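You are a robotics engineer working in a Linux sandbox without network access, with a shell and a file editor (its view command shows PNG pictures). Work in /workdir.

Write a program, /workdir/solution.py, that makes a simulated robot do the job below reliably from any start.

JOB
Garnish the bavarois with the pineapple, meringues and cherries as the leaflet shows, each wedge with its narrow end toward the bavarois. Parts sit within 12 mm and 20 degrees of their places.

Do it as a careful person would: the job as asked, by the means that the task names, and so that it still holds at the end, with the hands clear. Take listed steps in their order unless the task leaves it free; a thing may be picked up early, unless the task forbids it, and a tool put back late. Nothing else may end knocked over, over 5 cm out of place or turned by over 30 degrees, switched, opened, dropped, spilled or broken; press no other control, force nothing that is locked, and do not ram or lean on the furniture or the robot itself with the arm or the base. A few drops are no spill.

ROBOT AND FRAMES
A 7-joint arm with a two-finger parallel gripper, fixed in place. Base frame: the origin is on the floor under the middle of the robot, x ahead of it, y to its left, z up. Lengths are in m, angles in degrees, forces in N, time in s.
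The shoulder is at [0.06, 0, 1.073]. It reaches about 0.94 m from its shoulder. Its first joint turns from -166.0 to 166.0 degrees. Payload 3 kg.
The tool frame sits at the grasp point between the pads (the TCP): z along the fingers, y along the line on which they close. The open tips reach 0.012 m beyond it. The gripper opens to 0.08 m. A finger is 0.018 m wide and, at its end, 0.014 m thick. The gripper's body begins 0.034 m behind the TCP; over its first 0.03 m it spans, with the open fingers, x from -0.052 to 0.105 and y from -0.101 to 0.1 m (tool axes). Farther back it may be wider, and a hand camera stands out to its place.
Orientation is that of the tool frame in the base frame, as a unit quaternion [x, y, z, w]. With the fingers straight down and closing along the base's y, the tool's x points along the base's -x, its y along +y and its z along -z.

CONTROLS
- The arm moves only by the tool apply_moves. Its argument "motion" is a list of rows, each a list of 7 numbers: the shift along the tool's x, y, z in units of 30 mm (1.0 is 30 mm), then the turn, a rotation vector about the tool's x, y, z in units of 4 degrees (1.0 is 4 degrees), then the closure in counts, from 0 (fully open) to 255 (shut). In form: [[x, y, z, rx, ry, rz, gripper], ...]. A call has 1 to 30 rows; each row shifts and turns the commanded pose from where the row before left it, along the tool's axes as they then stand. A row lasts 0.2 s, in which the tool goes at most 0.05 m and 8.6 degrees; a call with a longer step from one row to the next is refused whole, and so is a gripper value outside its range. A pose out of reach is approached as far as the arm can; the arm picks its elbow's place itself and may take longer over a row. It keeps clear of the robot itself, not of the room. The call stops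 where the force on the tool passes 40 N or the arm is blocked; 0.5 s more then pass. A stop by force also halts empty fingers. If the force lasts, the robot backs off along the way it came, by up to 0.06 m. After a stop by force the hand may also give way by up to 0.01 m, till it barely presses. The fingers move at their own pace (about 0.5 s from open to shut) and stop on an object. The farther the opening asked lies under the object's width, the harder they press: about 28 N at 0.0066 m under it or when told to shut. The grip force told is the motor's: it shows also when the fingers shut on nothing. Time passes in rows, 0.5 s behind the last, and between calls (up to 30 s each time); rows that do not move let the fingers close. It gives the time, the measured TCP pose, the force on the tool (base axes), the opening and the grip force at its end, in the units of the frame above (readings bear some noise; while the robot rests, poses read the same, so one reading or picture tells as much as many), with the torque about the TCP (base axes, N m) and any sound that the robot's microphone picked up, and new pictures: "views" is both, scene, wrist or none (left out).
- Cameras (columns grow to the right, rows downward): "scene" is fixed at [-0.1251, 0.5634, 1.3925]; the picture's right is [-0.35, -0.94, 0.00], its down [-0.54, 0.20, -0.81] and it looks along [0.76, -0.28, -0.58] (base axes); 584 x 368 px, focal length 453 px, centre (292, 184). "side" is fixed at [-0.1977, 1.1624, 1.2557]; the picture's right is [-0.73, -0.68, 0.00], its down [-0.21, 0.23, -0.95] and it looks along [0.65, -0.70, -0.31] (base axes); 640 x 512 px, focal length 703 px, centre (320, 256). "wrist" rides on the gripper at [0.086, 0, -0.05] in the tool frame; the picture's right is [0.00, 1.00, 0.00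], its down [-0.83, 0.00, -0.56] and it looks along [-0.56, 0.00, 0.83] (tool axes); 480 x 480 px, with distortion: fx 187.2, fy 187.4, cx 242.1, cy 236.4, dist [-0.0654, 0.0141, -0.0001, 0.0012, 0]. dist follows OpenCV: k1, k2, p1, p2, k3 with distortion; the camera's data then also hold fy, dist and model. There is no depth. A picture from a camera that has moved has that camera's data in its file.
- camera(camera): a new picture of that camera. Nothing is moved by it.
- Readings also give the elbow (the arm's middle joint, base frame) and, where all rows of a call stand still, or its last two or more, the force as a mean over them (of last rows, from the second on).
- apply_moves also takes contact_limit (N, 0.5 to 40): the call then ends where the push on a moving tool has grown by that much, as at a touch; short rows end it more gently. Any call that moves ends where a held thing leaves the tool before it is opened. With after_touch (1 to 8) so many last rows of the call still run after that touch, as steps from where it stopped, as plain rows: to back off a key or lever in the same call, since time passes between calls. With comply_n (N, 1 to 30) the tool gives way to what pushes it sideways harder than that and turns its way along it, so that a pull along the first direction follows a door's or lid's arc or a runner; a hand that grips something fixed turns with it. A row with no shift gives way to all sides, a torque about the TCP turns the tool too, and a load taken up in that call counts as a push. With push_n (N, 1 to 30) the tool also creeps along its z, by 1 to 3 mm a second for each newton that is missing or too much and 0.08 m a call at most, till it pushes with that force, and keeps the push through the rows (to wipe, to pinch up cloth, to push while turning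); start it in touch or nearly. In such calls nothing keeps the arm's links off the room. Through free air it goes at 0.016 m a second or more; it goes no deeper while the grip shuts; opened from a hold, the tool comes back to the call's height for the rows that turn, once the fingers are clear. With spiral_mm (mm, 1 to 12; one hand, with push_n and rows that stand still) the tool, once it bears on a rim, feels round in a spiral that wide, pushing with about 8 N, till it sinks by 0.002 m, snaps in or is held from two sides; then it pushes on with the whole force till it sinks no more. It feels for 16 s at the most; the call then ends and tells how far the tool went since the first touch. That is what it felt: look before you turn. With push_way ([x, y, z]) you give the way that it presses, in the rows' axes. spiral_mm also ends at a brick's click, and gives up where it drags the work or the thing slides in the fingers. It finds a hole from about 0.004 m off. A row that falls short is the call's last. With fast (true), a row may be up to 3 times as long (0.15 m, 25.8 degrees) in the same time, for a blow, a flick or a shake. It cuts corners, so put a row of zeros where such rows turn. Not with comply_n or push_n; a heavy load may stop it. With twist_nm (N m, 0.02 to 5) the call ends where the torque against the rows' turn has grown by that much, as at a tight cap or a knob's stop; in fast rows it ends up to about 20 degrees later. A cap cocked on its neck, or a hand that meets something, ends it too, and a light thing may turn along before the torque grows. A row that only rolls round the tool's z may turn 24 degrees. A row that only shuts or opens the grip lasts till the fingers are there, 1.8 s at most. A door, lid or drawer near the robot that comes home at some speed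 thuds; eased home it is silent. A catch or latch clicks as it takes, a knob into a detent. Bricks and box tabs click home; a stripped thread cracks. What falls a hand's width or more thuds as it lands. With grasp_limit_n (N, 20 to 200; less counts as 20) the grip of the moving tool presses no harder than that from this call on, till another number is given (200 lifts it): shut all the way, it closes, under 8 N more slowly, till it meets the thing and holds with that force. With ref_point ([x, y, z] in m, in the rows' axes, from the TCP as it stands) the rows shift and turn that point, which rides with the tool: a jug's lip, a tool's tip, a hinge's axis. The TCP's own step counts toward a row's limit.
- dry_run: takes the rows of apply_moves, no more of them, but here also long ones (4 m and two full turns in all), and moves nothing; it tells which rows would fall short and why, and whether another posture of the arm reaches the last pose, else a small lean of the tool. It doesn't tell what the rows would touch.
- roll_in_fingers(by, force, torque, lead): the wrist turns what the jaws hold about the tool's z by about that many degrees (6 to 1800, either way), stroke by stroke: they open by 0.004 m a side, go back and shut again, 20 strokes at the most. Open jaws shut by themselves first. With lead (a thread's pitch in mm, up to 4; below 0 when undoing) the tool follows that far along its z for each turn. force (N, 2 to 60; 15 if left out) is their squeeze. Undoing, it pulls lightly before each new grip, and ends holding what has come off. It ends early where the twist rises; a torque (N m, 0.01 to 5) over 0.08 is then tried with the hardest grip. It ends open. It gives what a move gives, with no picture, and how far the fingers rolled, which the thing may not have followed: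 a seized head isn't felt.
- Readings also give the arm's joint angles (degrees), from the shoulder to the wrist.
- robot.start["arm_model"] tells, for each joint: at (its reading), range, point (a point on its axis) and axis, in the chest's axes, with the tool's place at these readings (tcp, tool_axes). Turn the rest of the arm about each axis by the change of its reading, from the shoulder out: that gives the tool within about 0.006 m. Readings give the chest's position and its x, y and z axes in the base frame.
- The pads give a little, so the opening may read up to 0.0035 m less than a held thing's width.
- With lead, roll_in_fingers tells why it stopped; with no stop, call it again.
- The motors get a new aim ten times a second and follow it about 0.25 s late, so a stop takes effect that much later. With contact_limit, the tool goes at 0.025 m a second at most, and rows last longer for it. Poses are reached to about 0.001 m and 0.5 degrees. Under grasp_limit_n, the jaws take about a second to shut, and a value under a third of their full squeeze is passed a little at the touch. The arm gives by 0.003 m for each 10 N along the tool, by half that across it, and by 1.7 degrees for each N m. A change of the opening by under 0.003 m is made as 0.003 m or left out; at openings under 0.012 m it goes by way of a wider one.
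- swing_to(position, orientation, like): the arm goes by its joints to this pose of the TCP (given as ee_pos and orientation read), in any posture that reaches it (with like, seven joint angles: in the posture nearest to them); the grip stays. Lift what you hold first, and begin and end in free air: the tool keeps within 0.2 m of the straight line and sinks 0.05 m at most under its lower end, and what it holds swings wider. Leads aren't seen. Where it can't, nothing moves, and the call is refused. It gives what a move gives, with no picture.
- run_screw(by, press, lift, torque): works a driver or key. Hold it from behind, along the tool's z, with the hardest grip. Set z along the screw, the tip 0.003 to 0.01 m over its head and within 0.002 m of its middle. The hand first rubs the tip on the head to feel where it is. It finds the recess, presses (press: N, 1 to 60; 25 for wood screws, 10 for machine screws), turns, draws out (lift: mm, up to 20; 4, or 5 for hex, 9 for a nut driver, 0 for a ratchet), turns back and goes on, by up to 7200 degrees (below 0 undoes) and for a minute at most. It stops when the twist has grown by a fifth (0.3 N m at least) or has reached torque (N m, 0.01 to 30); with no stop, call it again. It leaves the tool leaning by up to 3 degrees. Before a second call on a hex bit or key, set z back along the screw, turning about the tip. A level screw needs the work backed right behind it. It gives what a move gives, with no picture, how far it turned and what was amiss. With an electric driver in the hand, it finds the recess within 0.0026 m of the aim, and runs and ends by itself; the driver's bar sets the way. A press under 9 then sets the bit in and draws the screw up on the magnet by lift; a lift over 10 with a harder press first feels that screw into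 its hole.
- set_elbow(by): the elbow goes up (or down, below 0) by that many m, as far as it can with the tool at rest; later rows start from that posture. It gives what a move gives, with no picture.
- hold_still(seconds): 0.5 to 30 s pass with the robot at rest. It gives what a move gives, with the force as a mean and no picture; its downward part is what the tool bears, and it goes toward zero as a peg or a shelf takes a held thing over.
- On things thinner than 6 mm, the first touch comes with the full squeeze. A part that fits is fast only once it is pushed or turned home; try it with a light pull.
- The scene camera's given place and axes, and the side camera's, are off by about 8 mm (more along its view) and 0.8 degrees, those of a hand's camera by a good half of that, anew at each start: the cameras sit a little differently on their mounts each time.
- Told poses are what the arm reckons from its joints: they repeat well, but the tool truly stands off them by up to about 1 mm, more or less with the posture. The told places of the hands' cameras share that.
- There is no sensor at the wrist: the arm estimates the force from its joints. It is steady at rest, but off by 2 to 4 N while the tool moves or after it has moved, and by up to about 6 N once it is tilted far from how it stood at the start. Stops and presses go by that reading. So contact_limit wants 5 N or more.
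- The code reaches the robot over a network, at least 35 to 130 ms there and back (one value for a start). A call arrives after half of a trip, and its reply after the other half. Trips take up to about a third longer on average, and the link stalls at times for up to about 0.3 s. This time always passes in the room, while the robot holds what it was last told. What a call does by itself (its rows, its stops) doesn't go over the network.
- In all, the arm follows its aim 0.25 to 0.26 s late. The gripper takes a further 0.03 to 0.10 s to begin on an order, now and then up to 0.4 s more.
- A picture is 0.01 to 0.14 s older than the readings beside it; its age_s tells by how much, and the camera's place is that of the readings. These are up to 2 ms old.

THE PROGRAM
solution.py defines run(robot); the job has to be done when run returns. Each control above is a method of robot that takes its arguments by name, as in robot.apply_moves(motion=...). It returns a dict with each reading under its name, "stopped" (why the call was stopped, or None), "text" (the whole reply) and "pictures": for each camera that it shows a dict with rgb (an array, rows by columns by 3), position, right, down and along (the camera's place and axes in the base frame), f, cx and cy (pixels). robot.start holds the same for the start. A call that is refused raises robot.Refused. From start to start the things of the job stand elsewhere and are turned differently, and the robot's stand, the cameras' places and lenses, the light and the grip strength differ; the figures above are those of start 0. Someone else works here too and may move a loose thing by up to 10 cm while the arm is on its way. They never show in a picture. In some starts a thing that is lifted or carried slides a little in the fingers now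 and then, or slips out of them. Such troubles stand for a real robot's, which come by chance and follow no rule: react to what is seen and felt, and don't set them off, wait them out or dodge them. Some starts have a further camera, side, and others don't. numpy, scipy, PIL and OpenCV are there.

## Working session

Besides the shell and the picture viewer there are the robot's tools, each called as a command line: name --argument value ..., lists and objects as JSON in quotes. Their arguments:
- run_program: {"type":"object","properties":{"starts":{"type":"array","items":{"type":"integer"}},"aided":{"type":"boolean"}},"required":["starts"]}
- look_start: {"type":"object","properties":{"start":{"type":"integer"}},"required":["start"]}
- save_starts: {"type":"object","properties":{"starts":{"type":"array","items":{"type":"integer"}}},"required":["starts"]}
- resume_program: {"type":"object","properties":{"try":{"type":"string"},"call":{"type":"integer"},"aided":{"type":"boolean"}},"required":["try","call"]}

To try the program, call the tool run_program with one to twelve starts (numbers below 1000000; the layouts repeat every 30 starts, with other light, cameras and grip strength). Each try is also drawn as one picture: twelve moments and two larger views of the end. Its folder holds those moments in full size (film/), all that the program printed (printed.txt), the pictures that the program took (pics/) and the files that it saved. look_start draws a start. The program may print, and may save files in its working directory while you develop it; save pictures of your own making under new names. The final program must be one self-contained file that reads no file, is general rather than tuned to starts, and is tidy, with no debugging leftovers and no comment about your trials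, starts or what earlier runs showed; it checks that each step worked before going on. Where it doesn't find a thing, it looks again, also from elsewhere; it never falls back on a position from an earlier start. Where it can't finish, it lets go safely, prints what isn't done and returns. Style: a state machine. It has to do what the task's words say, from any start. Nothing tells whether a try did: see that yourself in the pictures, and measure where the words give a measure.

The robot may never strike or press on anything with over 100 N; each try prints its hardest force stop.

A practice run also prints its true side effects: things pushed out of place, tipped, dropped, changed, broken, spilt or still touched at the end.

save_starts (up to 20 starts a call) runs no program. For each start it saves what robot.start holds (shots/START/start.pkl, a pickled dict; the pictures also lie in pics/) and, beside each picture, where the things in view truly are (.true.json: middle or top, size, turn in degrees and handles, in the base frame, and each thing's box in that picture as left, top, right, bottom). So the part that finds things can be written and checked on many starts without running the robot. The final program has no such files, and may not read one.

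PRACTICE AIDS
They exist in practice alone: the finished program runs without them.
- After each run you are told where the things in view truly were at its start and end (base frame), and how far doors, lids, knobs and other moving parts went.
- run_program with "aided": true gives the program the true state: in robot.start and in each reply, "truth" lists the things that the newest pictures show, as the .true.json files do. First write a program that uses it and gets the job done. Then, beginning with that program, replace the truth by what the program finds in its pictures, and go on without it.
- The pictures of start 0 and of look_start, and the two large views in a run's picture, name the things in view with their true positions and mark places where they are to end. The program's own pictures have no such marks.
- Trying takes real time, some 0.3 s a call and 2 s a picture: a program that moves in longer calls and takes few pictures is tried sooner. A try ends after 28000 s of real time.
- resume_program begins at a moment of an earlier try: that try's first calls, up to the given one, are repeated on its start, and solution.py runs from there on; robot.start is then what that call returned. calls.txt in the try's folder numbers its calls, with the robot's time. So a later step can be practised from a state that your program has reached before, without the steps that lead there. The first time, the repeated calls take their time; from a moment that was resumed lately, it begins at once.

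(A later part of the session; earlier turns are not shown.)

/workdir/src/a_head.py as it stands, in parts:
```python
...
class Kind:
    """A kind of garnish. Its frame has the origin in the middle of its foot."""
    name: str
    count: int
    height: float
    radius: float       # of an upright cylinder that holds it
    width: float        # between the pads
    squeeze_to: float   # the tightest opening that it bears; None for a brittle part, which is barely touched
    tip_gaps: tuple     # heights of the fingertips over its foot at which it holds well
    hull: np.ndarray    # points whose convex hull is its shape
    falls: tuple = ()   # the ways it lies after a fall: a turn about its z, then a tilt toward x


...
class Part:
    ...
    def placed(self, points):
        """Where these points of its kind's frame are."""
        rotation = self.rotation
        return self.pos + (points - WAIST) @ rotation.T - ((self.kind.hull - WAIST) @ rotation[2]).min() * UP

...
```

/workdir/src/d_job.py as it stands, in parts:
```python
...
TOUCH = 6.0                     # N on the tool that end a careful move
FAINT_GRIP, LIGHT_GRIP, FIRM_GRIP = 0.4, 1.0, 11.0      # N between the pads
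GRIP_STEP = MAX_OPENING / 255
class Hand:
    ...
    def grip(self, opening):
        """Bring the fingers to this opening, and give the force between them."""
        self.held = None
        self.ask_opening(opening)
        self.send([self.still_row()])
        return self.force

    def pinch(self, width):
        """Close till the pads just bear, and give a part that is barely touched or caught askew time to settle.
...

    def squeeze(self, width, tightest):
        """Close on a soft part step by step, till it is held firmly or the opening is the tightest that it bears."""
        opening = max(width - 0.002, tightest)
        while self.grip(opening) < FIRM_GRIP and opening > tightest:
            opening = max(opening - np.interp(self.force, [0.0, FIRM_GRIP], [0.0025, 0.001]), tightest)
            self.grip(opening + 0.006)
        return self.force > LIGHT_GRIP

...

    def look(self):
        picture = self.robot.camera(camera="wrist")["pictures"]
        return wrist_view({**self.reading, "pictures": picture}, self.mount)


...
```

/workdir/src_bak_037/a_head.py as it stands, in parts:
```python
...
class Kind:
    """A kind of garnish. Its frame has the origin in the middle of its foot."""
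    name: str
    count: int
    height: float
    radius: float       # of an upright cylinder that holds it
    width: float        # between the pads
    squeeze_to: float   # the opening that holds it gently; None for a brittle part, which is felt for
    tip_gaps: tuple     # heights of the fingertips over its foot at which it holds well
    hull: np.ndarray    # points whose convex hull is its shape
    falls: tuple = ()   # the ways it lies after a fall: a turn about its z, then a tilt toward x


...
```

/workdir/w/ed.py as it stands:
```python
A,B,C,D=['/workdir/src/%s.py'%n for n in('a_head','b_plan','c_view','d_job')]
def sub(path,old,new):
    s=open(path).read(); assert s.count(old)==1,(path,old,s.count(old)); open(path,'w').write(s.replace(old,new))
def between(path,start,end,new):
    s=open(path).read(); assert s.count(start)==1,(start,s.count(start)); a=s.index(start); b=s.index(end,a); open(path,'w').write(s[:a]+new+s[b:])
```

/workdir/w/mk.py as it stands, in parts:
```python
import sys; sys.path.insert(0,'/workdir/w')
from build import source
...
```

```bash
cd /workdir; python3 - <<'E'
import sys
sys.path.insert(0,'/workdir/w')
from ed import *
sub(D,"FAINT_GRIP, LIGHT_GRIP, FIRM_GRIP = 0.4, 1.0, 11.0      # N between the pads","FAINT_GRIP, LIGHT_GRIP, FIRM_GRIP = 0.4, 1.0, 5.0       # N between the pads")
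s=open(D).read()
i=s.index("    def squeeze(self, width, tightest):"); j=s.index("    def look(self):")
s=s[:i]+'''    def squeeze(self, part):
        """Close on a soft part; one that lies askew between the pads is wider, and is squeezed no more for that."""
        kind = part.kind
        excess = np.ptp(part.placed(kind.hull) @ self.aim_axes[:, 1]) - kind.width
        if excess > 0.002 and self.grip(kind.squeeze_to + excess) > FIRM_GRIP:
            return True
        return self.grip(kind.squeeze_to) > LIGHT_GRIP

    def take(self, part):
        kind = part.kind
        bears = self.squeeze(part) if kind.squeeze_to else self.pinch(kind.width)
        self.held = kind if bears and self.opening < kind.width + 0.005 else None
        return bool(self.held)

'''+s[j:]
open(D,'w').write(s)
sub(A,"# the tightest opening that it bears; None for a brittle part, which is barely touched","# the opening that holds it gently; None for a brittle part, which is felt for")
E
cat src/b_plan.py; cat w/mk.py; cat src/dev_wrap.py
```

```text
# --------------------------------------------------------------------------
# The arm and the hand: reach and clearance
# --------------------------------------------------------------------------

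SHOULDER = np.array([0.06, 0.0, 1.073])
UPPER_ARM, FOREARM, FOREARM_SKEW = 0.3266, 0.3928, 12.1
WRIST_OFFSET, HAND_LENGTH = 0.088, 0.207
MAX_OPENING = 0.08
TIP_LENGTH, TIP_HALF_WIDTH = 0.012, 0.009
JAW_PLAY = 0.007        # between each open pad and the part
HOVER = 0.055           # height of the look over a grasp
CAMERA = np.array([0.086, 0.0, -0.05])


@dataclass(frozen=True, eq=False)
class Pose:
    """A tool pose whose fingers close along a level line.

    heading: where the camera's side of the hand faces.
    lean: how far the fingers point toward that side, which lifts the camera.
    """
    pos: np.ndarray
    heading: float
    lean: float = 0.0

    @cached_property
    def axes(self):
        ahead, lean = unit(self.heading), np.radians(self.lean)
        x = np.cos(lean) * ahead + np.sin(lean) * UP
        z = np.sin(lean) * ahead - np.cos(lean) * UP
        return np.column_stack([x, unit(self.heading - 90.0), z])

    @property
    def turn(self):
        """The heading counted from the way back to the shoulder, as the last joint winds."""
        return wrap(self.heading - bearing(SHOULDER - self.pos), -135.0)

    def raised(self, by):
        return replace(self, pos=self.pos + by * UP)

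    def at(self, z):
        return replace(self, pos=at_height(self.pos, z))


def facing_back(pos, turn=0.0, lean=0.0):
    return Pose(pos, bearing(SHOULDER - pos) + turn, lean)


def interpolate(a, b, step, turn_step):
    """Poses from a (left out) to b, on an arc round the shoulder."""
    def polar(pose):
        offset = pose.pos - SHOULDER
        return np.array([np.hypot(*offset[:2]), bearing(offset), pose.pos[2], pose.turn, pose.lean])

    start, change = polar(a), polar(b) - polar(a)
    arc = np.radians(change[1]) * max(start[0], start[0] + change[0])
    length = np.linalg.norm([change[0], arc, change[2]])
    angle = np.hypot(change[1] + change[3], change[4])
    count = int(np.ceil(max(length / step, angle / turn_step, 1.0)))
    poses = []
    for share in np.arange(1, count + 1) / count:
        radius, azimuth, z, turn, lean = start + share * change
        poses.append(Pose(at_height(SHOULDER + radius * unit(azimuth), z), azimuth + 180.0 + turn, lean))
    return poses


def penalty(margin, scale):
    """A cost that fades as the margin grows and is infinite where there is none."""
    return np.exp(-margin / scale) if margin >= 0 else np.inf


def posture_cost(pose):
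    """How near the pose comes to the arm's limits, with the elbow up."""
    x, y, z = pose.axes.T
    flange = pose.pos - HAND_LENGTH * z - SHOULDER
    back = (flange @ z) * z - flange
    back /= np.linalg.norm(back)
    wrist = flange + WRIST_OFFSET * back
    span = np.linalg.norm(wrist)
    stretch = UPPER_ARM + FOREARM - 0.002 - span
    if stretch < 0 or span < 0.21:
        return np.inf
    at_wrist = np.arccos((FOREARM ** 2 + span ** 2 - UPPER_ARM ** 2) / (2 * FOREARM * span))
    bend = np.degrees(np.arctan2(-wrist @ back, wrist @ z) - at_wrist) - FOREARM_SKEW
    roll = wrap(np.degrees(np.arctan2(y @ back, x @ back)), -135.0)
    return (penalty(stretch, 0.008) + penalty(bend + 25.0, 8.0)
            + penalty(min(roll + 112.0, 204.0 - roll), 8.0))


def box_points(xs, ys, zs):
    return np.stack(np.meshgrid(xs, ys, zs), axis=-1).reshape(-1, 3)


@cache
def finger_points(opening):
    """Points on both fingers, in tool axes."""
    finger = np.vstack([
        box_points([-TIP_HALF_WIDTH, 0.0, TIP_HALF_WIDTH], opening / 2 + np.linspace(0, thick, 3), [z])
        for z, thick in ((TIP_LENGTH, 0.014), (0.003, 0.015), (-0.008, 0.019), (-0.02, 0.024), (-0.032, 0.027))])
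    return np.vstack([finger, finger * [1, -1, 1]])


BODY_POINTS = np.vstack(       # the gripper's body, the block on its back, the camera and the wrist
    [box_points([-half, 0.0, half], np.linspace(-0.102, 0.102, 15), [z])
     for half, z in ((0.021, -0.034), (0.025, -0.05), (0.028, -0.07), (0.032, -0.1))]
    + [box_points([-0.053, -0.038], np.linspace(-0.03, 0.03, 5), [-0.045, -0.065, -0.09])]
    + [box_points([x], [-0.015, 0.0, 0.015], [z])
       for x, z in ((0.075, -0.056), (0.096, -0.042), (0.111, -0.064), (0.05, -0.085))]
    + [revolved([(0.05, -0.11), (0.085, -0.14), (0.06, -0.2), (0.06, -0.27)])[::3]])


def cylinder_distance(points, middle, radius, top):
    out, above = level_distance(points, middle) - radius, points[:, 2] - top
    return np.hypot(np.maximum(out, 0), np.maximum(above, 0)) + np.minimum(np.maximum(out, above), 0)


def bavarois_distance(points, plate):
    share = np.clip((points[:, 2] - PLATE_Z) / (TOP_Z - PLATE_Z), 0.0, 1.0)
    return cylinder_distance(points, plate.pos, FOOT_RADIUS + share * (TOP_RADIUS - FOOT_RADIUS), TOP_Z)


def leaflet_distance(points, leaflet):
    along, behind = leaflet.local(points)
    height, lean = points[:, 2] - TABLE_Z, np.radians(LEAFLET_LEAN)
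    gaps = np.stack([height * np.sin(lean) - behind * np.cos(lean),
                     np.abs(along) - LEAFLET_WIDTH / 2,
                     height - LEAFLET_LENGTH * np.cos(lean)])
    return np.linalg.norm(np.maximum(gaps, 0), axis=0) + np.minimum(gaps.max(axis=0), 0)


def rim_distance(points, tray):
    x, y = tray.local(points)
    edge = np.maximum(np.abs(x) - TRAY_HALF[0], np.abs(y) - TRAY_HALF[1])
    return np.maximum(np.abs(edge + 0.003) - 0.004, points[:, 2] - TRAY_RIM_Z)


def plate_rim_distance(points, plate):
    radius = level_distance(points, plate.pos)
    surface = np.interp(radius, [PLATE_WELL_RADIUS - 0.01, PLATE_WELL_RADIUS, PLATE_RADIUS - 0.004],
                        [PLATE_Z - 0.005, PLATE_Z, PLATE_RIM_Z])
    return np.maximum(points[:, 2] - surface, radius - PLATE_RADIUS)


def clearance_cost(world, pose, opening, handled=None):
    """How near the hand comes to anything but the part that it handles."""
    fingers = pose.pos + finger_points(opening) @ pose.axes.T
    body = pose.pos + BODY_POINTS @ pose.axes.T
    hand = np.vstack([fingers, body])
    cost = penalty(bavarois_distance(body, world.plate).min() - 0.004, 0.004)
    cost += penalty(body[:, 2].min() - TRAY_Z - 0.006, 0.005)
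    cost += penalty(plate_rim_distance(body, world.plate).min() - 0.004, 0.004)
    cost += 0.3 * penalty(plate_rim_distance(fingers, world.plate).min(), 0.002)
    if fingers[:, 2].min() < TOP_Z:
        cost += penalty(bavarois_distance(fingers, world.plate).min() - 0.002, 0.003)
    if world.leaflet:
        cost += penalty(leaflet_distance(hand, world.leaflet).min() - 0.004, 0.01)
    for tray in world.trays:
        cost += penalty(rim_distance(hand, tray).min() - 0.001, 0.002)
    for part in world.parts:
        if part is not handled and level_distance(part.pos, pose.pos) < 0.16:
            top = part.pos[2] + part.kind.height
            cost += penalty(cylinder_distance(hand, part.pos, part.kind.radius, top).min() - 0.001, 0.003)
    return cost


# --------------------------------------------------------------------------
# Choosing grasps and routes
# --------------------------------------------------------------------------

LEANS = (-30.0, -25.0, -20.0, -15.0, 0.0, 7.0, 12.0, 15.0, 20.0, 25.0, 30.0, 35.0, 40.0, 45.0, 50.0)
ALL_ROUND = np.arange(0.0, 360.0, 7.5)
EASY = 2.0              # the cost up to which a transfer is made without looking for a way round


def open_width(kind):
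    return min(kind.width + 2 * JAW_PLAY, MAX_OPENING)


def grasp_pose(part, heading, lean, tip_gap, shift=0.0):
    """The pose with the pads on the part's middle, or so far ahead of it, and the tips just off its support."""
    a = np.radians(lean)
    height = TIP_LENGTH * np.cos(a) + TIP_HALF_WIDTH * abs(np.sin(a)) + tip_gap
    return Pose(part.pos + height * UP + (shift - 0.004 * np.sin(a)) * unit(heading), heading, lean)


def overlook(pick, rise):
    """The pose so high over a grasp; higher where its lean lowers the camera, so that the view stays steep."""
    return pick.raised(rise + 0.0018 * max(-pick.lean, 0.0))


def grasp_cost(world, pose, kind, handled):
    cost = posture_cost(pose)
    if np.isfinite(cost):
        cost += clearance_cost(world, pose, open_width(kind), handled)
        cost += 0.004 * abs(pose.lean) + 0.0003 * abs(pose.turn - 20.0)
        cost += sum(0.5 for balk in world.balks
                    if level_distance(balk.pos, pose.pos) < 0.012 and abs(wrap(balk.heading - pose.heading)) < 40.0)
    return cost


def grasp_options(world, site, handled, hemmed_in=False):
    """The best pose at a part or a place, as (cost, pose), for each way to hold the part.

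    A way to hold is the lean, the height of the tips and, if the part is directed, the side that the camera faces.
    A part that is hemmed in may also be taken off its middle or a little askew.
    """
    ends = (0.0, 180.0) if site.fallen else (0.0, 90.0, 180.0, 270.0) if site.directed else (0.0,)
    skews = ALL_ROUND if not site.directed else (0.0, -20.0, 20.0, -40.0, 40.0) if hemmed_in else (0.0,)
    shifts = (0.0, -0.0055, 0.0055) if hemmed_in else (0.0,)
    options = {}
    for lean, tip_gap, end, skew, shift in product(LEANS, site.kind.tip_gaps, ends, skews, shifts):
        pose, way = grasp_pose(site, site.yaw + end + skew, lean, tip_gap, shift), (lean, tip_gap, end)
        cost = (grasp_cost(world, pose, site.kind, handled) + 6000.0 * tip_gap ** 2
                + 70.0 * abs(shift) + 0.02 * abs(skew) * site.directed)
        if cost < options.get(way, [np.inf])[0]:
            options[way] = cost, pose
    return options


@dataclass(eq=False)
class Transfer:
    part: Part
    place: Part
    pick: Pose
    put: Pose
    cost: float


def cheapest(transfers):
    return min(filter(None, transfers), key=lambda transfer: transfer.cost, default=None)


def direct_transfer(part, place, picks, puts):
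    return cheapest(Transfer(part, place, picks[way][1], puts[way][1], picks[way][0] + puts[way][0])
                    for way in picks if way in puts)


def free_spots(world, part):
    """Spots on the trays where the part can be set down, the nearest first."""
    spots = [tray.pos + x * unit(tray.yaw) + y * unit(tray.yaw + 90.0) for tray in world.trays
             for x, y in product(np.linspace(-0.045, 0.045, 3), np.linspace(-0.07, 0.07, 5))]
    spots = [spot for spot in spots if all(other is part or level_distance(other.pos, spot) > other.kind.radius + 0.025
                                           for other in world.parts)]
    return sorted(spots, key=lambda spot: level_distance(spot, part.pos))[:8]


def relay_transfer(world, part, place, puts):
    """A move to a free spot, from which the part can be taken the way its place needs."""
    picks, relays = grasp_options(world, part, part, hemmed_in=True), []
    for spot, turn in product(free_spots(world, part), np.arange(0.0, 360.0, 45.0) if part.directed else (0.0,)):
        stop = replace(part, pos=spot, yaw=part.yaw + turn)
        options = grasp_options(world, stop, part)
        there, onward = direct_transfer(part, stop, picks, options), direct_transfer(stop, place, options, puts)
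        if there and onward:
            relays.append(replace(there, cost=there.cost + onward.cost + 0.3))
    return cheapest(relays)


def transfer_toward(world, part, place, puts):
    direct = direct_transfer(part, place, grasp_options(world, part, part), puts)
    return direct if direct and direct.cost < EASY else cheapest([direct, relay_transfer(world, part, place, puts)])


def righting_transfer(world, part):
    """A move that stands a fallen part up on a tray: the hand swings from one end of its lean to the other."""
    transfers = []
    for before, after, end in ((LEANS[0], LEANS[-1], 0.0), (LEANS[-1], LEANS[0], 180.0)):
        poses = [(Part(part.kind, spot), heading) for spot, heading in product(free_spots(world, part), ALL_ROUND)]
        poses = [(place, grasp_pose(place, heading, after, 0.0045)) for place, heading in poses]
        cost, place, put = min(((grasp_cost(world, pose, part.kind, part), place, pose) for place, pose in poses), key=first)
        if np.isfinite(cost):
            transfers.append(transfer_toward(world, part, place, {(before, gap, end): (cost, put) for gap in part.kind.tip_gaps}))
    return cheapest(transfers)


def transfers_in_order(world, kind):
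    """For each loose part a move or None: first for those that have fallen or lie by a place, then the easiest first."""
    yield from (righting_transfer(world, part) for part in world.loose_parts(kind) if part.fallen)
    parts, places = [part for part in world.loose_parts(kind) if not part.fallen], world.open_places(kind)
    yield from (transfer_toward(world, part, place, grasp_options(world, place, part))
                for part, place in product(parts, places) if np.linalg.norm(part.pos - place.pos) < 0.045)
    picks = [grasp_options(world, part, part) for part in parts]
    puts = [grasp_options(world, place, None) for place in places]
    costs = np.zeros((len(parts), len(places)))
    for i, j in np.ndindex(costs.shape):
        direct = direct_transfer(parts[i], places[j], picks[i], puts[j])
        costs[i, j] = (direct.cost if direct else 50.0) + 2.0 * on_table(parts[i])
    for i, j in sorted(zip(*linear_sum_assignment(costs)), key=lambda pair: costs[pair]):
        yield transfer_toward(world, parts[i], places[j], puts[j])


def plan_transfer(world, kind):
    """The next move of a loose part of this kind toward an open place, or None."""
    return next(filter(None, transfers_in_order(world, kind)), None)


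def vantage(world, current, target, height, opening):
    """A pose with the camera so high over the target, or as near to that as the arm gets."""
    outward = unit(bearing(target - SHOULDER))
    options = []
    for turn, lean, short in product(np.arange(-60.0, 181.0, 30.0), (5.0, 15.0, 25.0), (0.0, 0.04, 0.1, 0.2, 0.35)):
        pose = facing_back(target - short * outward + height * UP, turn, lean)
        pose = replace(pose, pos=pose.pos - pose.axes @ CAMERA)
        cost = posture_cost(pose) + clearance_cost(world, pose.raised(-0.015), opening)
        options.append((cost + 15.0 * short + 0.02 * abs(lean - 15.0) + 0.001 * abs(pose.turn - current.turn), pose))
    cost, pose = min(options, key=first)
    return pose if np.isfinite(cost) else None


def route(world, start, goal, opening):
    """Up, across and down: the cheapest such way from start to goal, drawn in where it would be out of reach."""
    lowest = max(start.pos[2], goal.pos[2])
    best, best_cost = None, np.inf
    for rise, inward in sorted(product(np.arange(0.0, 0.25, 0.02), (0.0, 0.06, 0.14)), key=sum):
        detour = 2.0 * (rise + inward)
        if detour > best_cost:
            break
        way = [start.at(lowest + rise), goal.at(lowest + rise)]
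        if inward:
            across = interpolate(*way, 0.01, 2.0)
            way[1:1] = [replace(pose, pos=pose.pos - inward * unit(bearing(pose.pos - SHOULDER)))
                        for pose in (across[len(across) // 4], across[3 * len(across) // 4])]
        cost = detour + max(min(clearance_cost(world, pose.raised(-0.008), opening), 1000.0)
                            + 0.1 * min(posture_cost(pose), 100.0)
                            for a, b in zip(way, way[1:]) for pose in interpolate(a, b, 0.015, 6.0))
        if cost < best_cost:
            best, best_cost = way + [goal], cost
    return best
import sys; sys.path.insert(0,'/workdir/w')
from build import source
P=['a_head','b_plan','c_view','d_job']+['dev_topple']*('topple' in sys.argv)+['dev_squeeze']*('squeeze' in sys.argv)+['dev_cycle']*('cycle' in sys.argv)+([] if 'final' in sys.argv else ['dev_wrap'])
s=source(P)
for a in sys.argv[1:]:
    if a.startswith('drop='): s=s.replace('_DROPS={} #DROPS','_DROPS=dict(zip(("wedge","meringue","ring","cherry"),map(int,%r)))'%a[5:])
compile(s,'solution.py','exec'); open('/workdir/solution.py','w').write(s); print(len(s.split('\n')),'lines')


import pickle, builtins, traceback
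_NAMES={'pineapple wedge':WEDGE,'meringue':MERINGUE,'pineapple ring':RING,'cocktail cherry':CHERRY}
_TAG={'find_plate':'overview','measure_plate':'calib','find_trays':'tray','approach':'hover','align':'near','inspect':'check'}
_RNG=np.random.default_rng(); _DROPS={} #DROPS
def _p(*a):
    with open('dev.txt','a') as f: builtins.print(*a,file=f)
class _Proxy:
    def __init__(s,robot): s._r=robot; s.start=robot.start; s.Refused=robot.Refused; s.log=[('start',robot.start)]; s.tag=''; s.truth=robot.start.get('truth',[]); s.last=robot.start
    due=False
    def drop(s,kw):
        s.due=False; rows=kw['motion']; k=int(_RNG.integers(0,max(len(rows)-3,1))); c=rows[0][6]
        rows=rows[:k]+[r[:6]+[c-30] for r in rows[k:k+2]]+[[0.0]*6+[c-30],[0.0]*6+[c]]
        r=s._r.apply_moves(motion=rows); s._r.hold_still(seconds=1.0); T=s._r.camera(camera='scene')['truth']+s._r.camera(camera='wrist')['truth']
        _p('   DROP at',r['ee_pos'],r.get('sound'),{(t['name'][-6:],*t['centre'],t['tilt']) for t in T if t['name'] in _NAMES and t['tilt']>20})
        return {**r,'stopped':'stopped: the held thing left the tool'}
    def __getattr__(s,name):
        def call(**kw):
            r=s.drop(kw) if name=='apply_moves' and s.tag=='carry' and s.due else getattr(s._r,name)(**kw)
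            if name=='camera': r={**{k:v for k,v in s.last.items()},**{k:v for k,v in r.items() if v is not None}}
            else: s.last=r
            s.truth=r.get('truth',s.truth); s.log.append((s.tag,r))
            odd=[l for l in r['text'].split('\n') if l.split(':')[0] not in s.start and not l.startswith(('joints allow','mean force','stops so far'))]
            if name=='swing_to': _p('   ! swing',s.tag,r['joint angles'])
            if name not in('camera','set_elbow') and (r.get('stopped') or odd): _p('   !',s.tag,r.get('clock'),r.get('ee_pos'),r.get('ft_force'),r.get('opening'),r.get('grasp_force'),odd)
            return r
        return call
def run(robot):
    px=_Proxy(robot); job=Job(px)
    if robot.start['clock']>5:
        job.world.traces+=[Part(k,np.array([0.0,0.0,0.0])) for k in (WEDGE,MERINGUE)]
        px.start={**robot.start,'pictures':robot.camera(camera='scene')['pictures']}
    def near(kind,pos):
        c=[t for t in px.truth if _NAMES.get(t['name']) is kind]
        return min(c,key=lambda t:np.linalg.norm(np.array(t['centre'])-pos),default=None)
    def err(part):
        t=near(part.kind,part.pos)
        if t is None: return '-'
        return '%s%s%s'%((1000*(t['centre']-part.pos)[:2]).round(1),' y%.0f'%wrap(t['yaw']-part.yaw) if part.kind is WEDGE else '',' tilt%d'%t['tilt'] if t['tilt']>4 else '')
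    def wrapf(name,f):
        def g():
            px.tag=_TAG.get(name,name); n0=len(px.log)
            if name=='carry' and _DROPS.get(job.kind.name,0)>0 and _RNG.random()<0.6: _DROPS[job.kind.name]-=1; px.due=True
            nxt=f(); t=job.transfer; x=''; h=job.hand
            if name=='choose' and nxt is State.APPROACH: x='%s %s -> %s cost %.2f lean %s h %.1f turn %d %d'%(t.part.kind.name+' FALLEN %d'%t.part.yaw*t.part.fallen,t.part.pos.round(3),t.place.pos.round(3),t.cost,'%d'%t.pick.lean+'/%d'%t.put.lean*bool(t.put.lean!=t.pick.lean),1000*(t.pick.pos[2]-t.part.pos[2]),t.pick.turn,t.put.turn)
            if name in('approach','align'): x='err '+err(t.part)
            if name in('grasp','carry'):
                th=near(job.kind,h.measured()[0])
                x='open %.1f/%.1f'%(1000*h.opening,h.reading['grasp_force'])+(' rel %s tilt %d'%((h.measured()[1].T@(th['centre']-h.measured()[0])*1000).round(1),th['tilt']) if th else '')
            if name=='inspect': x='placed '+err(t.place)
            if name=='measure_plate': x='mount %s %s'%((1000*h.mount[:3]).round(1),h.mount[3:].round(2))
            if name in('find_trays','search','inspect','recover','approach','align'): x+=' n '+''.join(str(k.count-job.world.missing(k)) for k in STEPS)
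            _p('%5.0f %4d %-8s> %-8s %s'%(h.reading['clock'],n0,name[:8],nxt.name[:8].lower(),x)); return nxt
        return g
    for st in State:
        if hasattr(job,st.name.lower()): setattr(job,st.name.lower(),wrapf(st.name.lower(),getattr(job,st.name.lower())))
    try: job.run()
    finally: pickle.dump(px.log,open('log.pkl','wb'))
```

```bash
cd /workdir; cat src/c_view.py; python3 w/mk.py
```

```text
# --------------------------------------------------------------------------
# Pictures
# --------------------------------------------------------------------------

def smooth(image, sigma):
    return cv2.GaussianBlur(image, (0, 0), sigma)


def ramp(values, low, high):
    return np.clip((values - low) / (high - low), 0.0, 1.0)


def closed(image, span):
    """The image with dark gaps up to so many pixels wide filled in."""
    return cv2.morphologyEx(image, cv2.MORPH_CLOSE, cv2.getStructuringElement(cv2.MORPH_ELLIPSE, (int(span) | 1,) * 2))


def over_ground(values, low, high, span):
    """How far each pixel's value lies over the median round it, which is taken to be between low and high."""
    ground = cv2.medianBlur(np.uint8(255 * ramp(values, low, high)), span)
    return values - low - ground * np.float32((high - low) / 255)


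def pixels_at(image, pixels, fill=0.0):
    """The image's values at (column, row) pairs."""
    flat = np.ascontiguousarray(pixels.reshape(-1, pixels.shape[-2], 2), np.float32)
    values = cv2.remap(image, flat, None, cv2.INTER_LINEAR, borderMode=cv2.BORDER_CONSTANT, borderValue=fill)
    return values.reshape(pixels.shape[:-1])


def level_grid(middle, half, cell):
    """A square of points round the middle, at its height."""
    steps = cell * np.arange(-round(half / cell), round(half / cell) + 1)
    x, y = np.meshgrid(steps, steps)
    return middle + np.dstack([x, y, np.zeros_like(x)])


def ring_mean(image, inner, outer, cell):
    """For each cell of a level grid, the mean over a ring round it."""
    radius = level_distance(level_grid(np.zeros(3), outer, cell), np.zeros(3))
    kernel = ((radius >= inner) & (radius <= outer)).astype(np.float32)
    return cv2.filter2D(image, -1, kernel / kernel.sum())


def peak(scores):
    return np.unravel_index(np.argmax(scores), scores.shape)


class View:
    """A picture, its camera's geometry and its colours as logarithms, which shade does not change.

    mount: how far the camera truly sits from its told place, as a shift and a turn in its own axes.
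    """

    def __init__(self, picture, mount=np.zeros(6)):
        self.picture = picture
        self.mounted(mount)
        channels = np.log(smooth(np.asarray(picture["rgb"], np.float32), 0.6) + 4.0)
        self.light = channels[..., 1].copy()
        self.red, self.blue = channels[..., 0] - self.light, channels[..., 2] - self.light
        self.clear = np.ones_like(self.light)

    def mounted(self, mount):
        told = np.column_stack([self.picture[axis] for axis in ("right", "down", "along")])
        self.position = np.asarray(self.picture["position"]) + told @ mount[:3]
        self.axes = told @ Rotation.from_rotvec(mount[3:], degrees=True).as_matrix()
        return self

    def project(self, points):
        """The pixels of these points; those outside the lens's field land outside the picture."""
        local = (points - self.position) @ self.axes
        ahead = local[..., 2] > 0.4 * np.linalg.norm(local, axis=-1)
        depth = np.where(ahead, local[..., 2], 1.0)
        x, y = local[..., 0] / depth, local[..., 1] / depth
        lens = self.picture
        if lens.get("dist") is not None:
            k1, k2, p1, p2, k3 = lens["dist"]
            r2 = x * x + y * y
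            gain = 1 + r2 * (k1 + r2 * (k2 + r2 * k3))
            x, y = (x * gain + 2 * p1 * x * y + p2 * (r2 + 2 * x * x),
                    y * gain + 2 * p2 * x * y + p1 * (r2 + 2 * y * y))
        pixels = np.stack([lens["f"] * x + lens["cx"], lens.get("fy", lens["f"]) * y + lens["cy"]], axis=-1)
        return np.where(ahead[..., None], pixels, -1000.0)

    def sample(self, image, points, fill=0.0):
        return pixels_at(image, self.project(points), fill)

    def cover(self, points):
        """Mark what lies behind the convex body with these points as hidden."""
        pixels = self.project(points)
        pixels = pixels[pixels[:, 0] > -1000.0]
        if len(pixels) >= 3:
            cv2.fillConvexPoly(self.clear, cv2.convexHull(np.round(pixels).astype(np.int32)), 0.0)


FINGER_SHADE = np.vstack([box_points([-0.011, 0.011], [-0.002, 0.017], [0.014, -0.008]),
                          box_points([-0.012, 0.012], [0.004, 0.034], [-0.036])])
BODY_SHADE = box_points([-0.01, 0.023], np.linspace(-0.1, 0.1, 21), [-0.033, -0.06])


def wrist_view(reading, mount):
    """The hand camera's picture, with what the hand itself hides marked."""
    view = View(reading["pictures"]["wrist"], mount)
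    axes = Rotation.from_quat(reading["orientation"]).as_matrix()
    finger = FINGER_SHADE + [0.0, reading["opening"] / 2, 0.0]
    for points in (finger, finger * [1, -1, 1], BODY_SHADE):
        view.cover(np.asarray(reading["ee_pos"]) + points @ axes.T)
    return view


# --------------------------------------------------------------------------
# Finding the plate, the leaflet and the trays
# --------------------------------------------------------------------------

PLATE_SCORE = 0.009


def find_plate(view, middle, half):
    """The likeliest middle of a teal plate under a yellow top, with its score."""
    cell = 0.004
    grid = level_grid(at_height(middle, PLATE_RIM_Z), half + 0.16, cell)
    teal = view.sample(np.clip(view.blue - view.red, -0.3, 0.15), grid, -0.2)
    yellow = view.sample(np.clip(-view.blue - 0.15, 0.0, 0.27) * view.clear, grid + (TOP_Z - PLATE_RIM_Z) * UP)
    rim = ring_mean(teal, 0.105, 0.13, cell) - ring_mean(teal, 0.135, 0.16, cell)
    scores = np.maximum(rim, 0.0) * ring_mean(yellow, 0.0, 0.058, cell) * (level_distance(grid, middle) < half)
    return scores.max(), at_height(grid[peak(scores)], 0.0)


def find_hollows(view, middle):
    """The plate's site and the pixels of the four hollows' middles, or None."""
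    cell, rim = 0.0005, 0.010
    grid = level_grid(at_height(middle, TOP_Z), 0.085, cell)
    orange = ramp(view.sample(view.red - view.blue, grid), 0.0, 1.6)
    spots = ring_mean(orange, 0.0, 0.008, cell) - ring_mean(orange, 0.012, 0.016, cell)
    middles = level_grid(grid[len(grid) // 2, len(grid) // 2], 0.025, 0.001)
    pattern = HOLLOW_RADIUS * unit(np.arange(0.0, 90.0, 1.5)[:, None] + 90.0 * np.arange(4))
    cells = (middles[:, :, None, None] + pattern - grid[0, 0])[..., :2] / cell
    scores = np.sort(pixels_at(spots, cells.reshape(len(middles), -1, 2)).reshape(cells.shape[:-1]))[..., :3].mean(-1)
    row, column, turn = peak(scores)
    if scores.max() < 0.08:
        return None
    circle = unit(np.arange(0.0, 360.0, 7.5))
    pixels = []
    for hollow in middles[row, column] + pattern[turn]:
        for half, step in ((0.005, 0.0005), (0.0006, 0.0001)):
            tries = level_grid(hollow, half, step)
            outer, inner = (view.sample(view.light, tries[:, :, None] + r * circle) for r in (rim + 0.0008, rim - 0.0008))
            hollow = tries[peak(np.tanh(np.abs(outer - inner) / 0.12).mean(axis=-1))]
        pixels.append(view.project(hollow))
    return Site(at_height(middles[row, column], 0.0), bearing(pattern[turn, 0])), np.array(pixels)


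def calibrate(sightings):
    """The hand camera's mount and the plate's site that fit the hollows in all views, and the misfit in pixels."""
    guess = sightings[0][1]

    def misfit(values):
        errors = []
        for view, site, pixels in sightings:
            yaw = values[8] + 90.0 * round((site.yaw - guess.yaw) / 90.0)
            hollows = [*values[6:8], TOP_Z] + HOLLOW_RADIUS * unit(yaw + 90.0 * np.arange(4))
            errors.append((view.mounted(values[:6]).project(hollows) - pixels).ravel() / 0.5)
        return np.concatenate(errors + [values[:3] / 0.004, values[3:6] / 0.4])

    fit = least_squares(misfit, [*np.zeros(6), *guess.pos[:2], guess.yaw], loss="soft_l1",
                        x_scale=[0.001] * 3 + [0.3] * 3 + [0.001] * 2 + [1.0])
    return fit.x[:6], Site(at_height(fit.x[6:8], 0.0), fit.x[8]), 0.5 * np.median(np.abs(fit.fun[:-6]))


LEAFLET_PLATES = ((-0.1535, 0.190, 0.045, 0.0335),     # the drawn plates: middle and half axes on its face
                  (-0.026, 0.071, 0.0685, 0.051),
                  (0.1255, 0.0645, 0.0515, 0.0515))
LEAFLET_SCORE = 0.05


def leaflet_face(leaflet, marks):
    """The points at these (right, up) marks on the leaflet's face."""
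    lean = np.radians(LEAFLET_LEAN)
    upward = np.sin(lean) * unit(leaflet.yaw + 90.0) + np.cos(lean) * UP
    return leaflet.pos + marks[:, :1] * unit(leaflet.yaw) + marks[:, 1:2] * upward


def leaflet_points(leaflet):
    right = np.linspace(-0.5, 0.5, 15) * (LEAFLET_WIDTH + 0.01)
    return leaflet_face(leaflet, box_points(right, np.linspace(0.0, LEAFLET_LENGTH, 11), [0.0]))


def find_leaflet(view, plate):
    """The leaflet's site, from the teal plates drawn on it, with its score."""
    circle = unit(np.arange(0.0, 360.0, 20.0))[:, :2]
    bands = ((0.88, 1.0), (1.15, -0.6), (0.4, -0.4))
    marks = np.vstack([[u, v] + size * circle * [a, b] for u, v, a, b in LEAFLET_PLATES for size, _ in bands])
    weights = np.tile(np.repeat([w for _, w in bands], len(circle)), len(LEAFLET_PLATES)) / (3 * len(circle))
    teal = np.where(view.clear, np.clip(view.blue - view.red, -0.4, 0.1), -0.2).astype(np.float32)

    def best_of(grid, yaw):
        scores = view.sample(teal, leaflet_face(Site(grid.reshape(-1, 1, 3), yaw), marks), -0.2) @ weights
        return scores.max(), Site(grid.reshape(-1, 3)[scores.argmax()], yaw)

    grid = level_grid(at_height(plate.pos, TABLE_Z + 0.0015), 0.45, 0.01)
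    facing = bearing(plate.pos - SHOULDER) - 90.0
    _, site = max((best_of(grid, facing + turn) for turn in np.arange(-75.0, 76.0, 5.0)), key=first)
    grid = level_grid(site.pos, 0.012, 0.002)
    return max((best_of(grid, site.yaw + turn) for turn in np.arange(-5.0, 5.1, 1.0)), key=first)


TRAY_SCORE = 0.5


def find_tray(view, near):
    """The site of the tray round this point, from the sharp lines of its rim, with its score."""
    cell = 0.001
    grid = level_grid(at_height(near, TRAY_RIM_Z - 0.002), 0.28, cell)
    light, seen = view.sample(view.light, grid), view.sample(view.clear, grid)
    seen = cv2.erode(seen, np.ones((7, 7))) > 0.99
    lines = smooth(light, 1.0) - smooth(light, 3.0)
    slopes = [cv2.Sobel(lines, cv2.CV_32F, *order) / 8 for order in ((1, 0), (0, 1))]
    along = np.linspace(-0.85, 0.85, 16)[:, None]

    def best_of(middles, yaw):
        x, y = unit(yaw), unit(yaw + 90.0)
        sides = []
        for across, lengthwise, (reach, length) in ((x, y, TRAY_HALF), (y, x, TRAY_HALF[::-1])):
            crossing = np.abs(slopes[0] * across[0] + slopes[1] * across[1])
            parallel = np.abs(slopes[0] * lengthwise[0] + slopes[1] * lengthwise[1])
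            edge = smooth(np.where(seen, np.tanh(np.maximum(crossing - 2 * parallel, 0) / 0.012), 0.3).astype(np.float32), 2.0)
            for side in (-1, 1):
                points = middles[:, :, None] + side * (reach - 0.003) * across + along * length * lengthwise
                sides.append(pixels_at(edge, (points - grid[0, 0])[..., :2] / cell).mean(axis=-1))
        scores = np.mean(sides, axis=0)
        return scores.max(), Site(at_height(middles[peak(scores)], TRAY_Z), yaw)

    middles = level_grid(grid[len(grid) // 2, len(grid) // 2], 0.11, 0.003)
    _, site = max((best_of(middles, yaw) for yaw in np.arange(0.0, 180.0, 3.0)), key=first)
    middles = level_grid(site.pos, 0.004, 0.001)
    return max((best_of(middles, site.yaw + turn) for turn in np.arange(-2.0, 2.1, 0.5)), key=first)


# --------------------------------------------------------------------------
# Finding the garnishes
# --------------------------------------------------------------------------

NEW_SCORES = {WEDGE: 0.22, MERINGUE: 0.19, RING: 0.20, CHERRY: 0.25}
KNOWN_SCORES = {WEDGE: 0.14, MERINGUE: 0.18, RING: 0.06, CHERRY: 0.16}      # enough where such a part was before
SIGHT = 0.34                # parts are made out up to this far from the camera
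FAIR_VIEW, GOOD_VIEW, FULL_VIEW = 0.7, 0.9, 0.98
STANDING_SCORES = {WEDGE: 0.5, MERINGUE: 0.4}       # a part that fits so well upright has not fallen
RIDGES = 8                  # round a meringue
# Bands of its surface: how far they face outward and upward, and rings on them as (radius, height).
CONE = (0.85, 0.52), ((0.0128, 0.008), (0.0115, 0.011), (0.0098, 0.014), (0.008, 0.017), (0.006, 0.02))
BULGE = (0.98, 0.18), ((0.0125, 0.002), (0.0132, 0.005), (0.0128, 0.008), (0.0115, 0.011), (0.0098, 0.014))
FOOT = (0.0, -0.5), ((0.0105, 0.0), (0.0085, 0.0), (0.0065, 0.0))


def likeness(view, kind):
    """How much each pixel has this kind's colour, from 0 to 1. A meringue shares its pale one with the trays."""
    if kind is CHERRY:
        return ramp(view.red + 0.5 * np.minimum(view.blue, 0.0), 0.3, 0.7)
    if kind is MERINGUE:
        pale = ramp(view.blue, -0.65, -0.5) * ramp(view.red, -0.14, -0.06) * (1 - ramp(view.red, 0.35, 0.5))
        return pale * ramp(view.light - np.median(view.light), -1.0, -0.7)
    size = view.picture["f"] * RING.width / (view.position[2] - TRAY_Z)
    span = int(np.clip(2.6 * size, 61, 241)) | 1
    flesh = ramp(over_ground(-view.blue - np.maximum(view.red - 0.4, 0.0), -0.1, 0.6, span), 0.25, 0.65)
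    glare = ramp(over_ground(view.light, 2.5, 5.6, span), 0.0, 0.2) * closed(flesh, min(0.5 * size, 35))
    return closed(np.maximum(flesh, glare), 5)


def outline(view, part, above=0.0, count=48):
    """Evenly spread pixels on the outline of the part above this height, and the outward normals there."""
    points = part.placed(np.maximum(part.kind.hull, [-1.0, -1.0, above]))
    corners = cv2.convexHull(view.project(points).astype(np.float32))[:, 0]
    sides = np.roll(corners, -1, axis=0) - corners
    lengths = np.linalg.norm(sides, axis=1) + 1e-9
    ends = np.cumsum(lengths)
    spread = (np.arange(count) + 0.5) / count * ends[-1]
    side = np.searchsorted(ends, spread)
    forward = sides[side] / lengths[side, None]
    pixels = corners[side] + forward * (spread - ends[side] + lengths[side])[:, None]
    return pixels, forward @ [[0.0, -1.0], [1.0, 0.0]]


def rosette_scores(view, image, part, shifts):
    """For each shift of a meringue, how much its surface there looks pale and ridged; about 1 for a true one."""
    angles = np.arange(0.0, 360.0, 45.0 / RIDGES)
    sight = (view.position - part.pos - 0.014 * UP) @ part.rotation
    ridged, pale = [], []
    for (out, up), rings in (BULGE, FOOT) if part.fallen else (CONE,):
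        facing = (out * unit(angles) + up * UP) @ sight > 0.35 * np.linalg.norm(sight)
        points = part.placed(np.array([r * unit(angles) + z * UP for r, z in rings]))
        pixels = view.project(points + shifts[..., None, None, :])
        light = pixels_at(view.light, pixels)
        ripple = light - (np.roll(light, 4, axis=-1) + np.roll(light, -4, axis=-1)) / 2
        in_step, power = (np.abs(uniform_filter1d(values.mean(axis=-2), 17, mode="wrap"))
                          for values in (ripple * np.exp(1j * RIDGES * np.radians(angles)), ripple ** 2))
        ridged.append((in_step / (np.sqrt(power) + 0.01))[..., facing])
        pale.append(pixels_at(image, pixels).mean(axis=-2)[..., facing])
    ridged, pale = (values.sum(axis=-1) / max(values.shape[-1], 8) for values in (np.dstack(ridged), np.dstack(pale)))
    return ridged / 0.4 * ramp(pale, 0.4, 0.8)


def outline_scores(view, image, part, shifts, above=0.0):
    """For each shift of the part, how well the picture shows its outline there; 1 at best."""
    pixels, normals = outline(view, part, above)
    middle = part.pos + part.kind.height / 2 * UP
    pixels = pixels + (view.project(middle + shifts) - view.project(middle))[..., None, :]

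    def across(channel, out):
        return pixels_at(channel, pixels + out * normals)

    def edge(out):
        steps = [weight * (across(channel, out - 1.3) - across(channel, out + 1.3))
                 for weight, channel in ((1.0, view.light), (2.0, view.red), (2.0, view.blue))]
        return np.tanh(np.linalg.norm(steps, axis=0) / 0.15)

    seen = across(view.clear, 1.0) + 1e-6
    share = np.minimum(seen.mean(axis=-1) / 0.7, 1.0)
    if part.kind is MERINGUE:
        sharpness = np.average((edge(-1.3) + edge(0.3)) / 2 - 0.7 * edge(3.5), axis=-1, weights=seen)
        return share * sharpness * rosette_scores(view, image, part, shifts)
    band = 0.0044 * view.picture["f"] / np.linalg.norm(middle - view.position)
    profile = [across(image, out) for out in np.linspace(-band, band, 8)]
    overhang = 2 * np.mean(profile, axis=0) - 1
    even, square, contrast = (np.average(values, axis=-1, weights=seen)
                              for values in (overhang, overhang ** 2, profile[0] - profile[-1]))
    misfit = np.sqrt(square - 0.75 * even ** 2)     # blur gives an even overhang, which counts less
    return share * (1 - 2 * misfit) * ramp(contrast, 0.35, 0.75)


def expected(part, known):
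    return any(part.matches(other, 0.008, 20.0) for other in known)


def fit_part(view, image, part, known):
    """The part moved and turned to where its outline fits best, with its score."""
    def fit(start, turn, half, step):
        shifts = level_grid(np.zeros(3), half, step)
        turned = replace(start, yaw=wrap(start.yaw + turn))
        scores = outline_scores(view, image, turned, shifts)
        if start.kind is WEDGE and not start.fallen:    # seen at a flat angle, its wet sides mirror the plate
            scores = np.maximum(scores, outline_scores(view, image, turned, shifts, WEDGE.height) - 0.08)
        return scores.max(), replace(turned, pos=start.pos + shifts[peak(scores)])

    def merit(result):      # from some sides a wedge has the same outline either way round
        return result[0] + 0.12 * (part.kind is WEDGE and expected(result[1], known))

    if not part.directed:
        return fit(fit(part, 0.0, 0.015, 0.0015)[1], 0.0, 0.002, 0.0004)
    half, step, turn_step = (0.0075, 0.00125, 10.0) if part.kind is WEDGE else (0.0135, 0.0015, 20.0)
    rough = sorted((fit(part, turn, half, step) for turn in np.arange(0.0, 360.0, turn_step)), key=merit, reverse=True)
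    return max((fit(guess, turn, 0.0016, 0.0004) for _, guess in rough[:3] for turn in np.arange(-6.0, 6.1, 1.5)), key=merit)


def fit_stance(view, image, part, known):
    """Like fit_part, for a part that may have fallen. It is taken to stand unless it clearly fits better lying."""
    kind = part.kind
    score, standing = fit_part(view, image, replace(part, fall=UPRIGHT), known)
    if not kind.falls or score > (KNOWN_SCORES if expected(standing, known) else STANDING_SCORES)[kind]:
        return score, standing
    better, lying = max((fit_part(view, image, replace(part, fall=fall), known) for fall in kind.falls), key=first)
    return max((score, standing), (better - 0.1, lying), key=first)


def likely_spots(view, image, kind, middle, half):
    """Where parts of this kind may stand near middle: patches of their colour, or of edges that run all ways."""
    cell, size = 0.0015, kind.width / 2
    grid = level_grid(middle, half + 0.04, cell)
    pixels = view.project(grid + 0.45 * kind.height * UP)
    plan = pixels_at(image, pixels)
    if kind is MERINGUE:
        slopes = np.gradient(pixels_at(view.light, pixels))
        x, y = slopes * cv2.erode(plan, np.ones((3, 3))) / np.maximum(np.hypot(*slopes), 0.03)
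        xx, xy, yy = (smooth(term, 0.7 * size / cell) for term in (x * x, x * y, y * y))
        scores = xx + yy - np.hypot(xx - yy, 2 * xy)
    else:
        hole = 0.45 * size if kind is RING else 0.0
        scores = ring_mean(plan, hole, size, cell) - 0.7 * ring_mean(plan, 1.5 * size, 1.5 * size + 0.006, cell)
    tops = (scores >= cv2.dilate(scores, np.ones((11, 11)))) & (scores > 0.2) & (level_distance(grid, middle) < half)
    return grid[tops][np.argsort(-scores[tops])[:20]]


def find_parts(view, kind, middle, half, floor=None, known=(), lost=False):
    """Parts of this kind near middle, as (score, part). floor gives the height on which they stand, else middle's."""
    image = likeness(view, kind) * view.clear
    known = [part for part in known if part.kind is kind]
    fresh = [Part(kind, at_height(pos, floor(pos)) if floor else pos) for pos in likely_spots(view, image, kind, middle, half)]
    found, wary = [], lost or any(part.fallen for part in known)
    for start in known + fresh:
        if any(level_distance(start.pos, part.pos) < 0.008 for _, part in found):
            continue
        score, part = (fit_stance if wary or start in known else fit_part)(view, image, start, known)
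        if score > (KNOWN_SCORES if expected(part, known) else NEW_SCORES)[kind]:
            found.append((score, part))
    return found


def exposure(view, part):
    """How much of the part the picture would show well, from 0 to 1."""
    offset = part.pos - view.position
    near = 1 - ramp(np.linalg.norm(offset), SIGHT - 0.03, SIGHT + 0.07)
    steep = 1 - ramp(np.hypot(*offset[:2]) / max(-offset[2], 0.001), 1.2, 2.2)
    points = part.pos + revolved([(part.kind.radius, 0.0), (0.7 * part.kind.radius, 0.9 * part.kind.height)])
    return min(near, steep, view.sample(view.clear, points).mean())


def credible(world, score, part):
    """Whether to believe a new find. A tray's rim or corner, or a mark on the floor, may look like a meringue."""
    if part.kind is not MERINGUE or world.tray_margin(part.pos) > 0.028:
        return True
    return score > 0.28 and abs(world.tray_margin(part.pos) - 0.003) > 0.009 and np.hypot(*part.pos[:2]) > STAND_RADIUS


def overlap(a, b):
    return np.linalg.norm(a.pos - b.pos) < 0.35 * (a.kind.width + b.kind.width)


def find_among(view, neighbours, parts):
    """Those of these parts that are there after all, judged by the outline that no neighbour runs into."""
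    images = {part.kind: likeness(view, part.kind) * view.clear for part in parts}
    for other in neighbours:
        view.cover(other.pos + revolved([(other.kind.radius + 0.002, z) for z in (0.0, other.kind.height)]))
    fits = [(part, *fit_part(view, images[part.kind], part, [part])) for part in parts]
    return [fit for part, score, fit in fits if expected(fit, [part]) and score > KNOWN_SCORES[part.kind]]


def observe(world, view):
    """Bring the world's parts into line with a picture of the hand's camera; gives the parts that it shows.

    A part that should be in full view and isn't found is struck off; a half-hidden one is kept as it was.
    """
    found, due = [], []

    def scan(kinds, level, half, floor, parts):
        due.extend(part for part in parts if exposure(view, part) > FULL_VIEW)
        traces = [part for part in world.traces[-6:] if world.lost(part.kind) and abs(part.pos[2] - level[2]) < 0.01]
        known = [part for part in parts + traces if exposure(view, part) > FAIR_VIEW]
        for kind in kinds:
            enough = FAIR_VIEW if world.lost(kind) else GOOD_VIEW
            found.extend((score, part) for score, part in find_parts(view, kind, level, half, floor, known, world.lost(kind))
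                         if (exposure(view, part) > FAIR_VIEW if expected(part, known)
                             else exposure(view, part) > enough and credible(world, score, part)))

    if world.leaflet:
        view.cover(leaflet_points(world.leaflet))
    on_top = [part for part in world.parts if part.pos[2] > TOP_Z - 0.01]
    if view.position[2] > TOP_Z + 0.04:
        kinds = [kind for kind in STEPS
                 if kind in (RING, CHERRY) or world.lost(kind) or any(part.kind is kind for part in on_top)]
        scan(kinds, at_height(world.plate.pos, TOP_Z), TOP_RADIUS - 0.004, world.top_under, on_top)
    view.cover(world.plate.pos + revolved([(FOOT_RADIUS - 0.002, PLATE_Z), (TOP_RADIUS + 0.001, TOP_Z)]))
    for part in on_top:
        view.cover(part.placed(1.1 * part.kind.hull))
    reach = np.sqrt(max(SIGHT ** 2 - (view.position[2] - TRAY_Z) ** 2, 0.0))
    scan(STEPS, at_height(view.position, TRAY_Z), reach, world.floor_under,
         [part for part in world.parts if part not in on_top])

    def rank(fit):
        score, part = fit
        return part.kind is not RING, part.kind is MERINGUE, not expected(part, world.parts), -score

    shown = []
    for _, part in sorted(found, key=rank):
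        if sum(other.kind is part.kind for other in shown) < part.kind.count and not any(overlap(part, o) for o in shown):
            shown.append(part)
    shown += find_among(view, shown, [part for part in due if not any(overlap(part, other) for other in shown)])
    unseen = [part for part in world.parts if not any(overlap(part, other) for other in shown)]
    world.parts = shown + [part for part in unseen if part not in due]
    world.traces += [part for part in unseen if part in due]
    return shown


def tray_hints(world, view):
    """Points on the table round which a distant picture shows most pineapple or cherries, the best first."""
    view.cover(world.plate.pos + revolved([(PLATE_RADIUS, PLATE_Z), (TOP_RADIUS, TOP_Z)]))
    if world.leaflet:
        view.cover(leaflet_points(world.leaflet))
    hints = []
    for kind in (WEDGE, CHERRY):
        points = np.array([part.pos for _, part in find_parts(view, kind, at_height(world.plate.pos, TRAY_Z), 0.55)])
        for point in points:
            company = level_distance(points, point) < 0.14
            hints.append((company.sum(), points[company].mean(axis=0)))
    return [point for _, point in sorted(hints, key=first, reverse=True)]
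1509 lines
```

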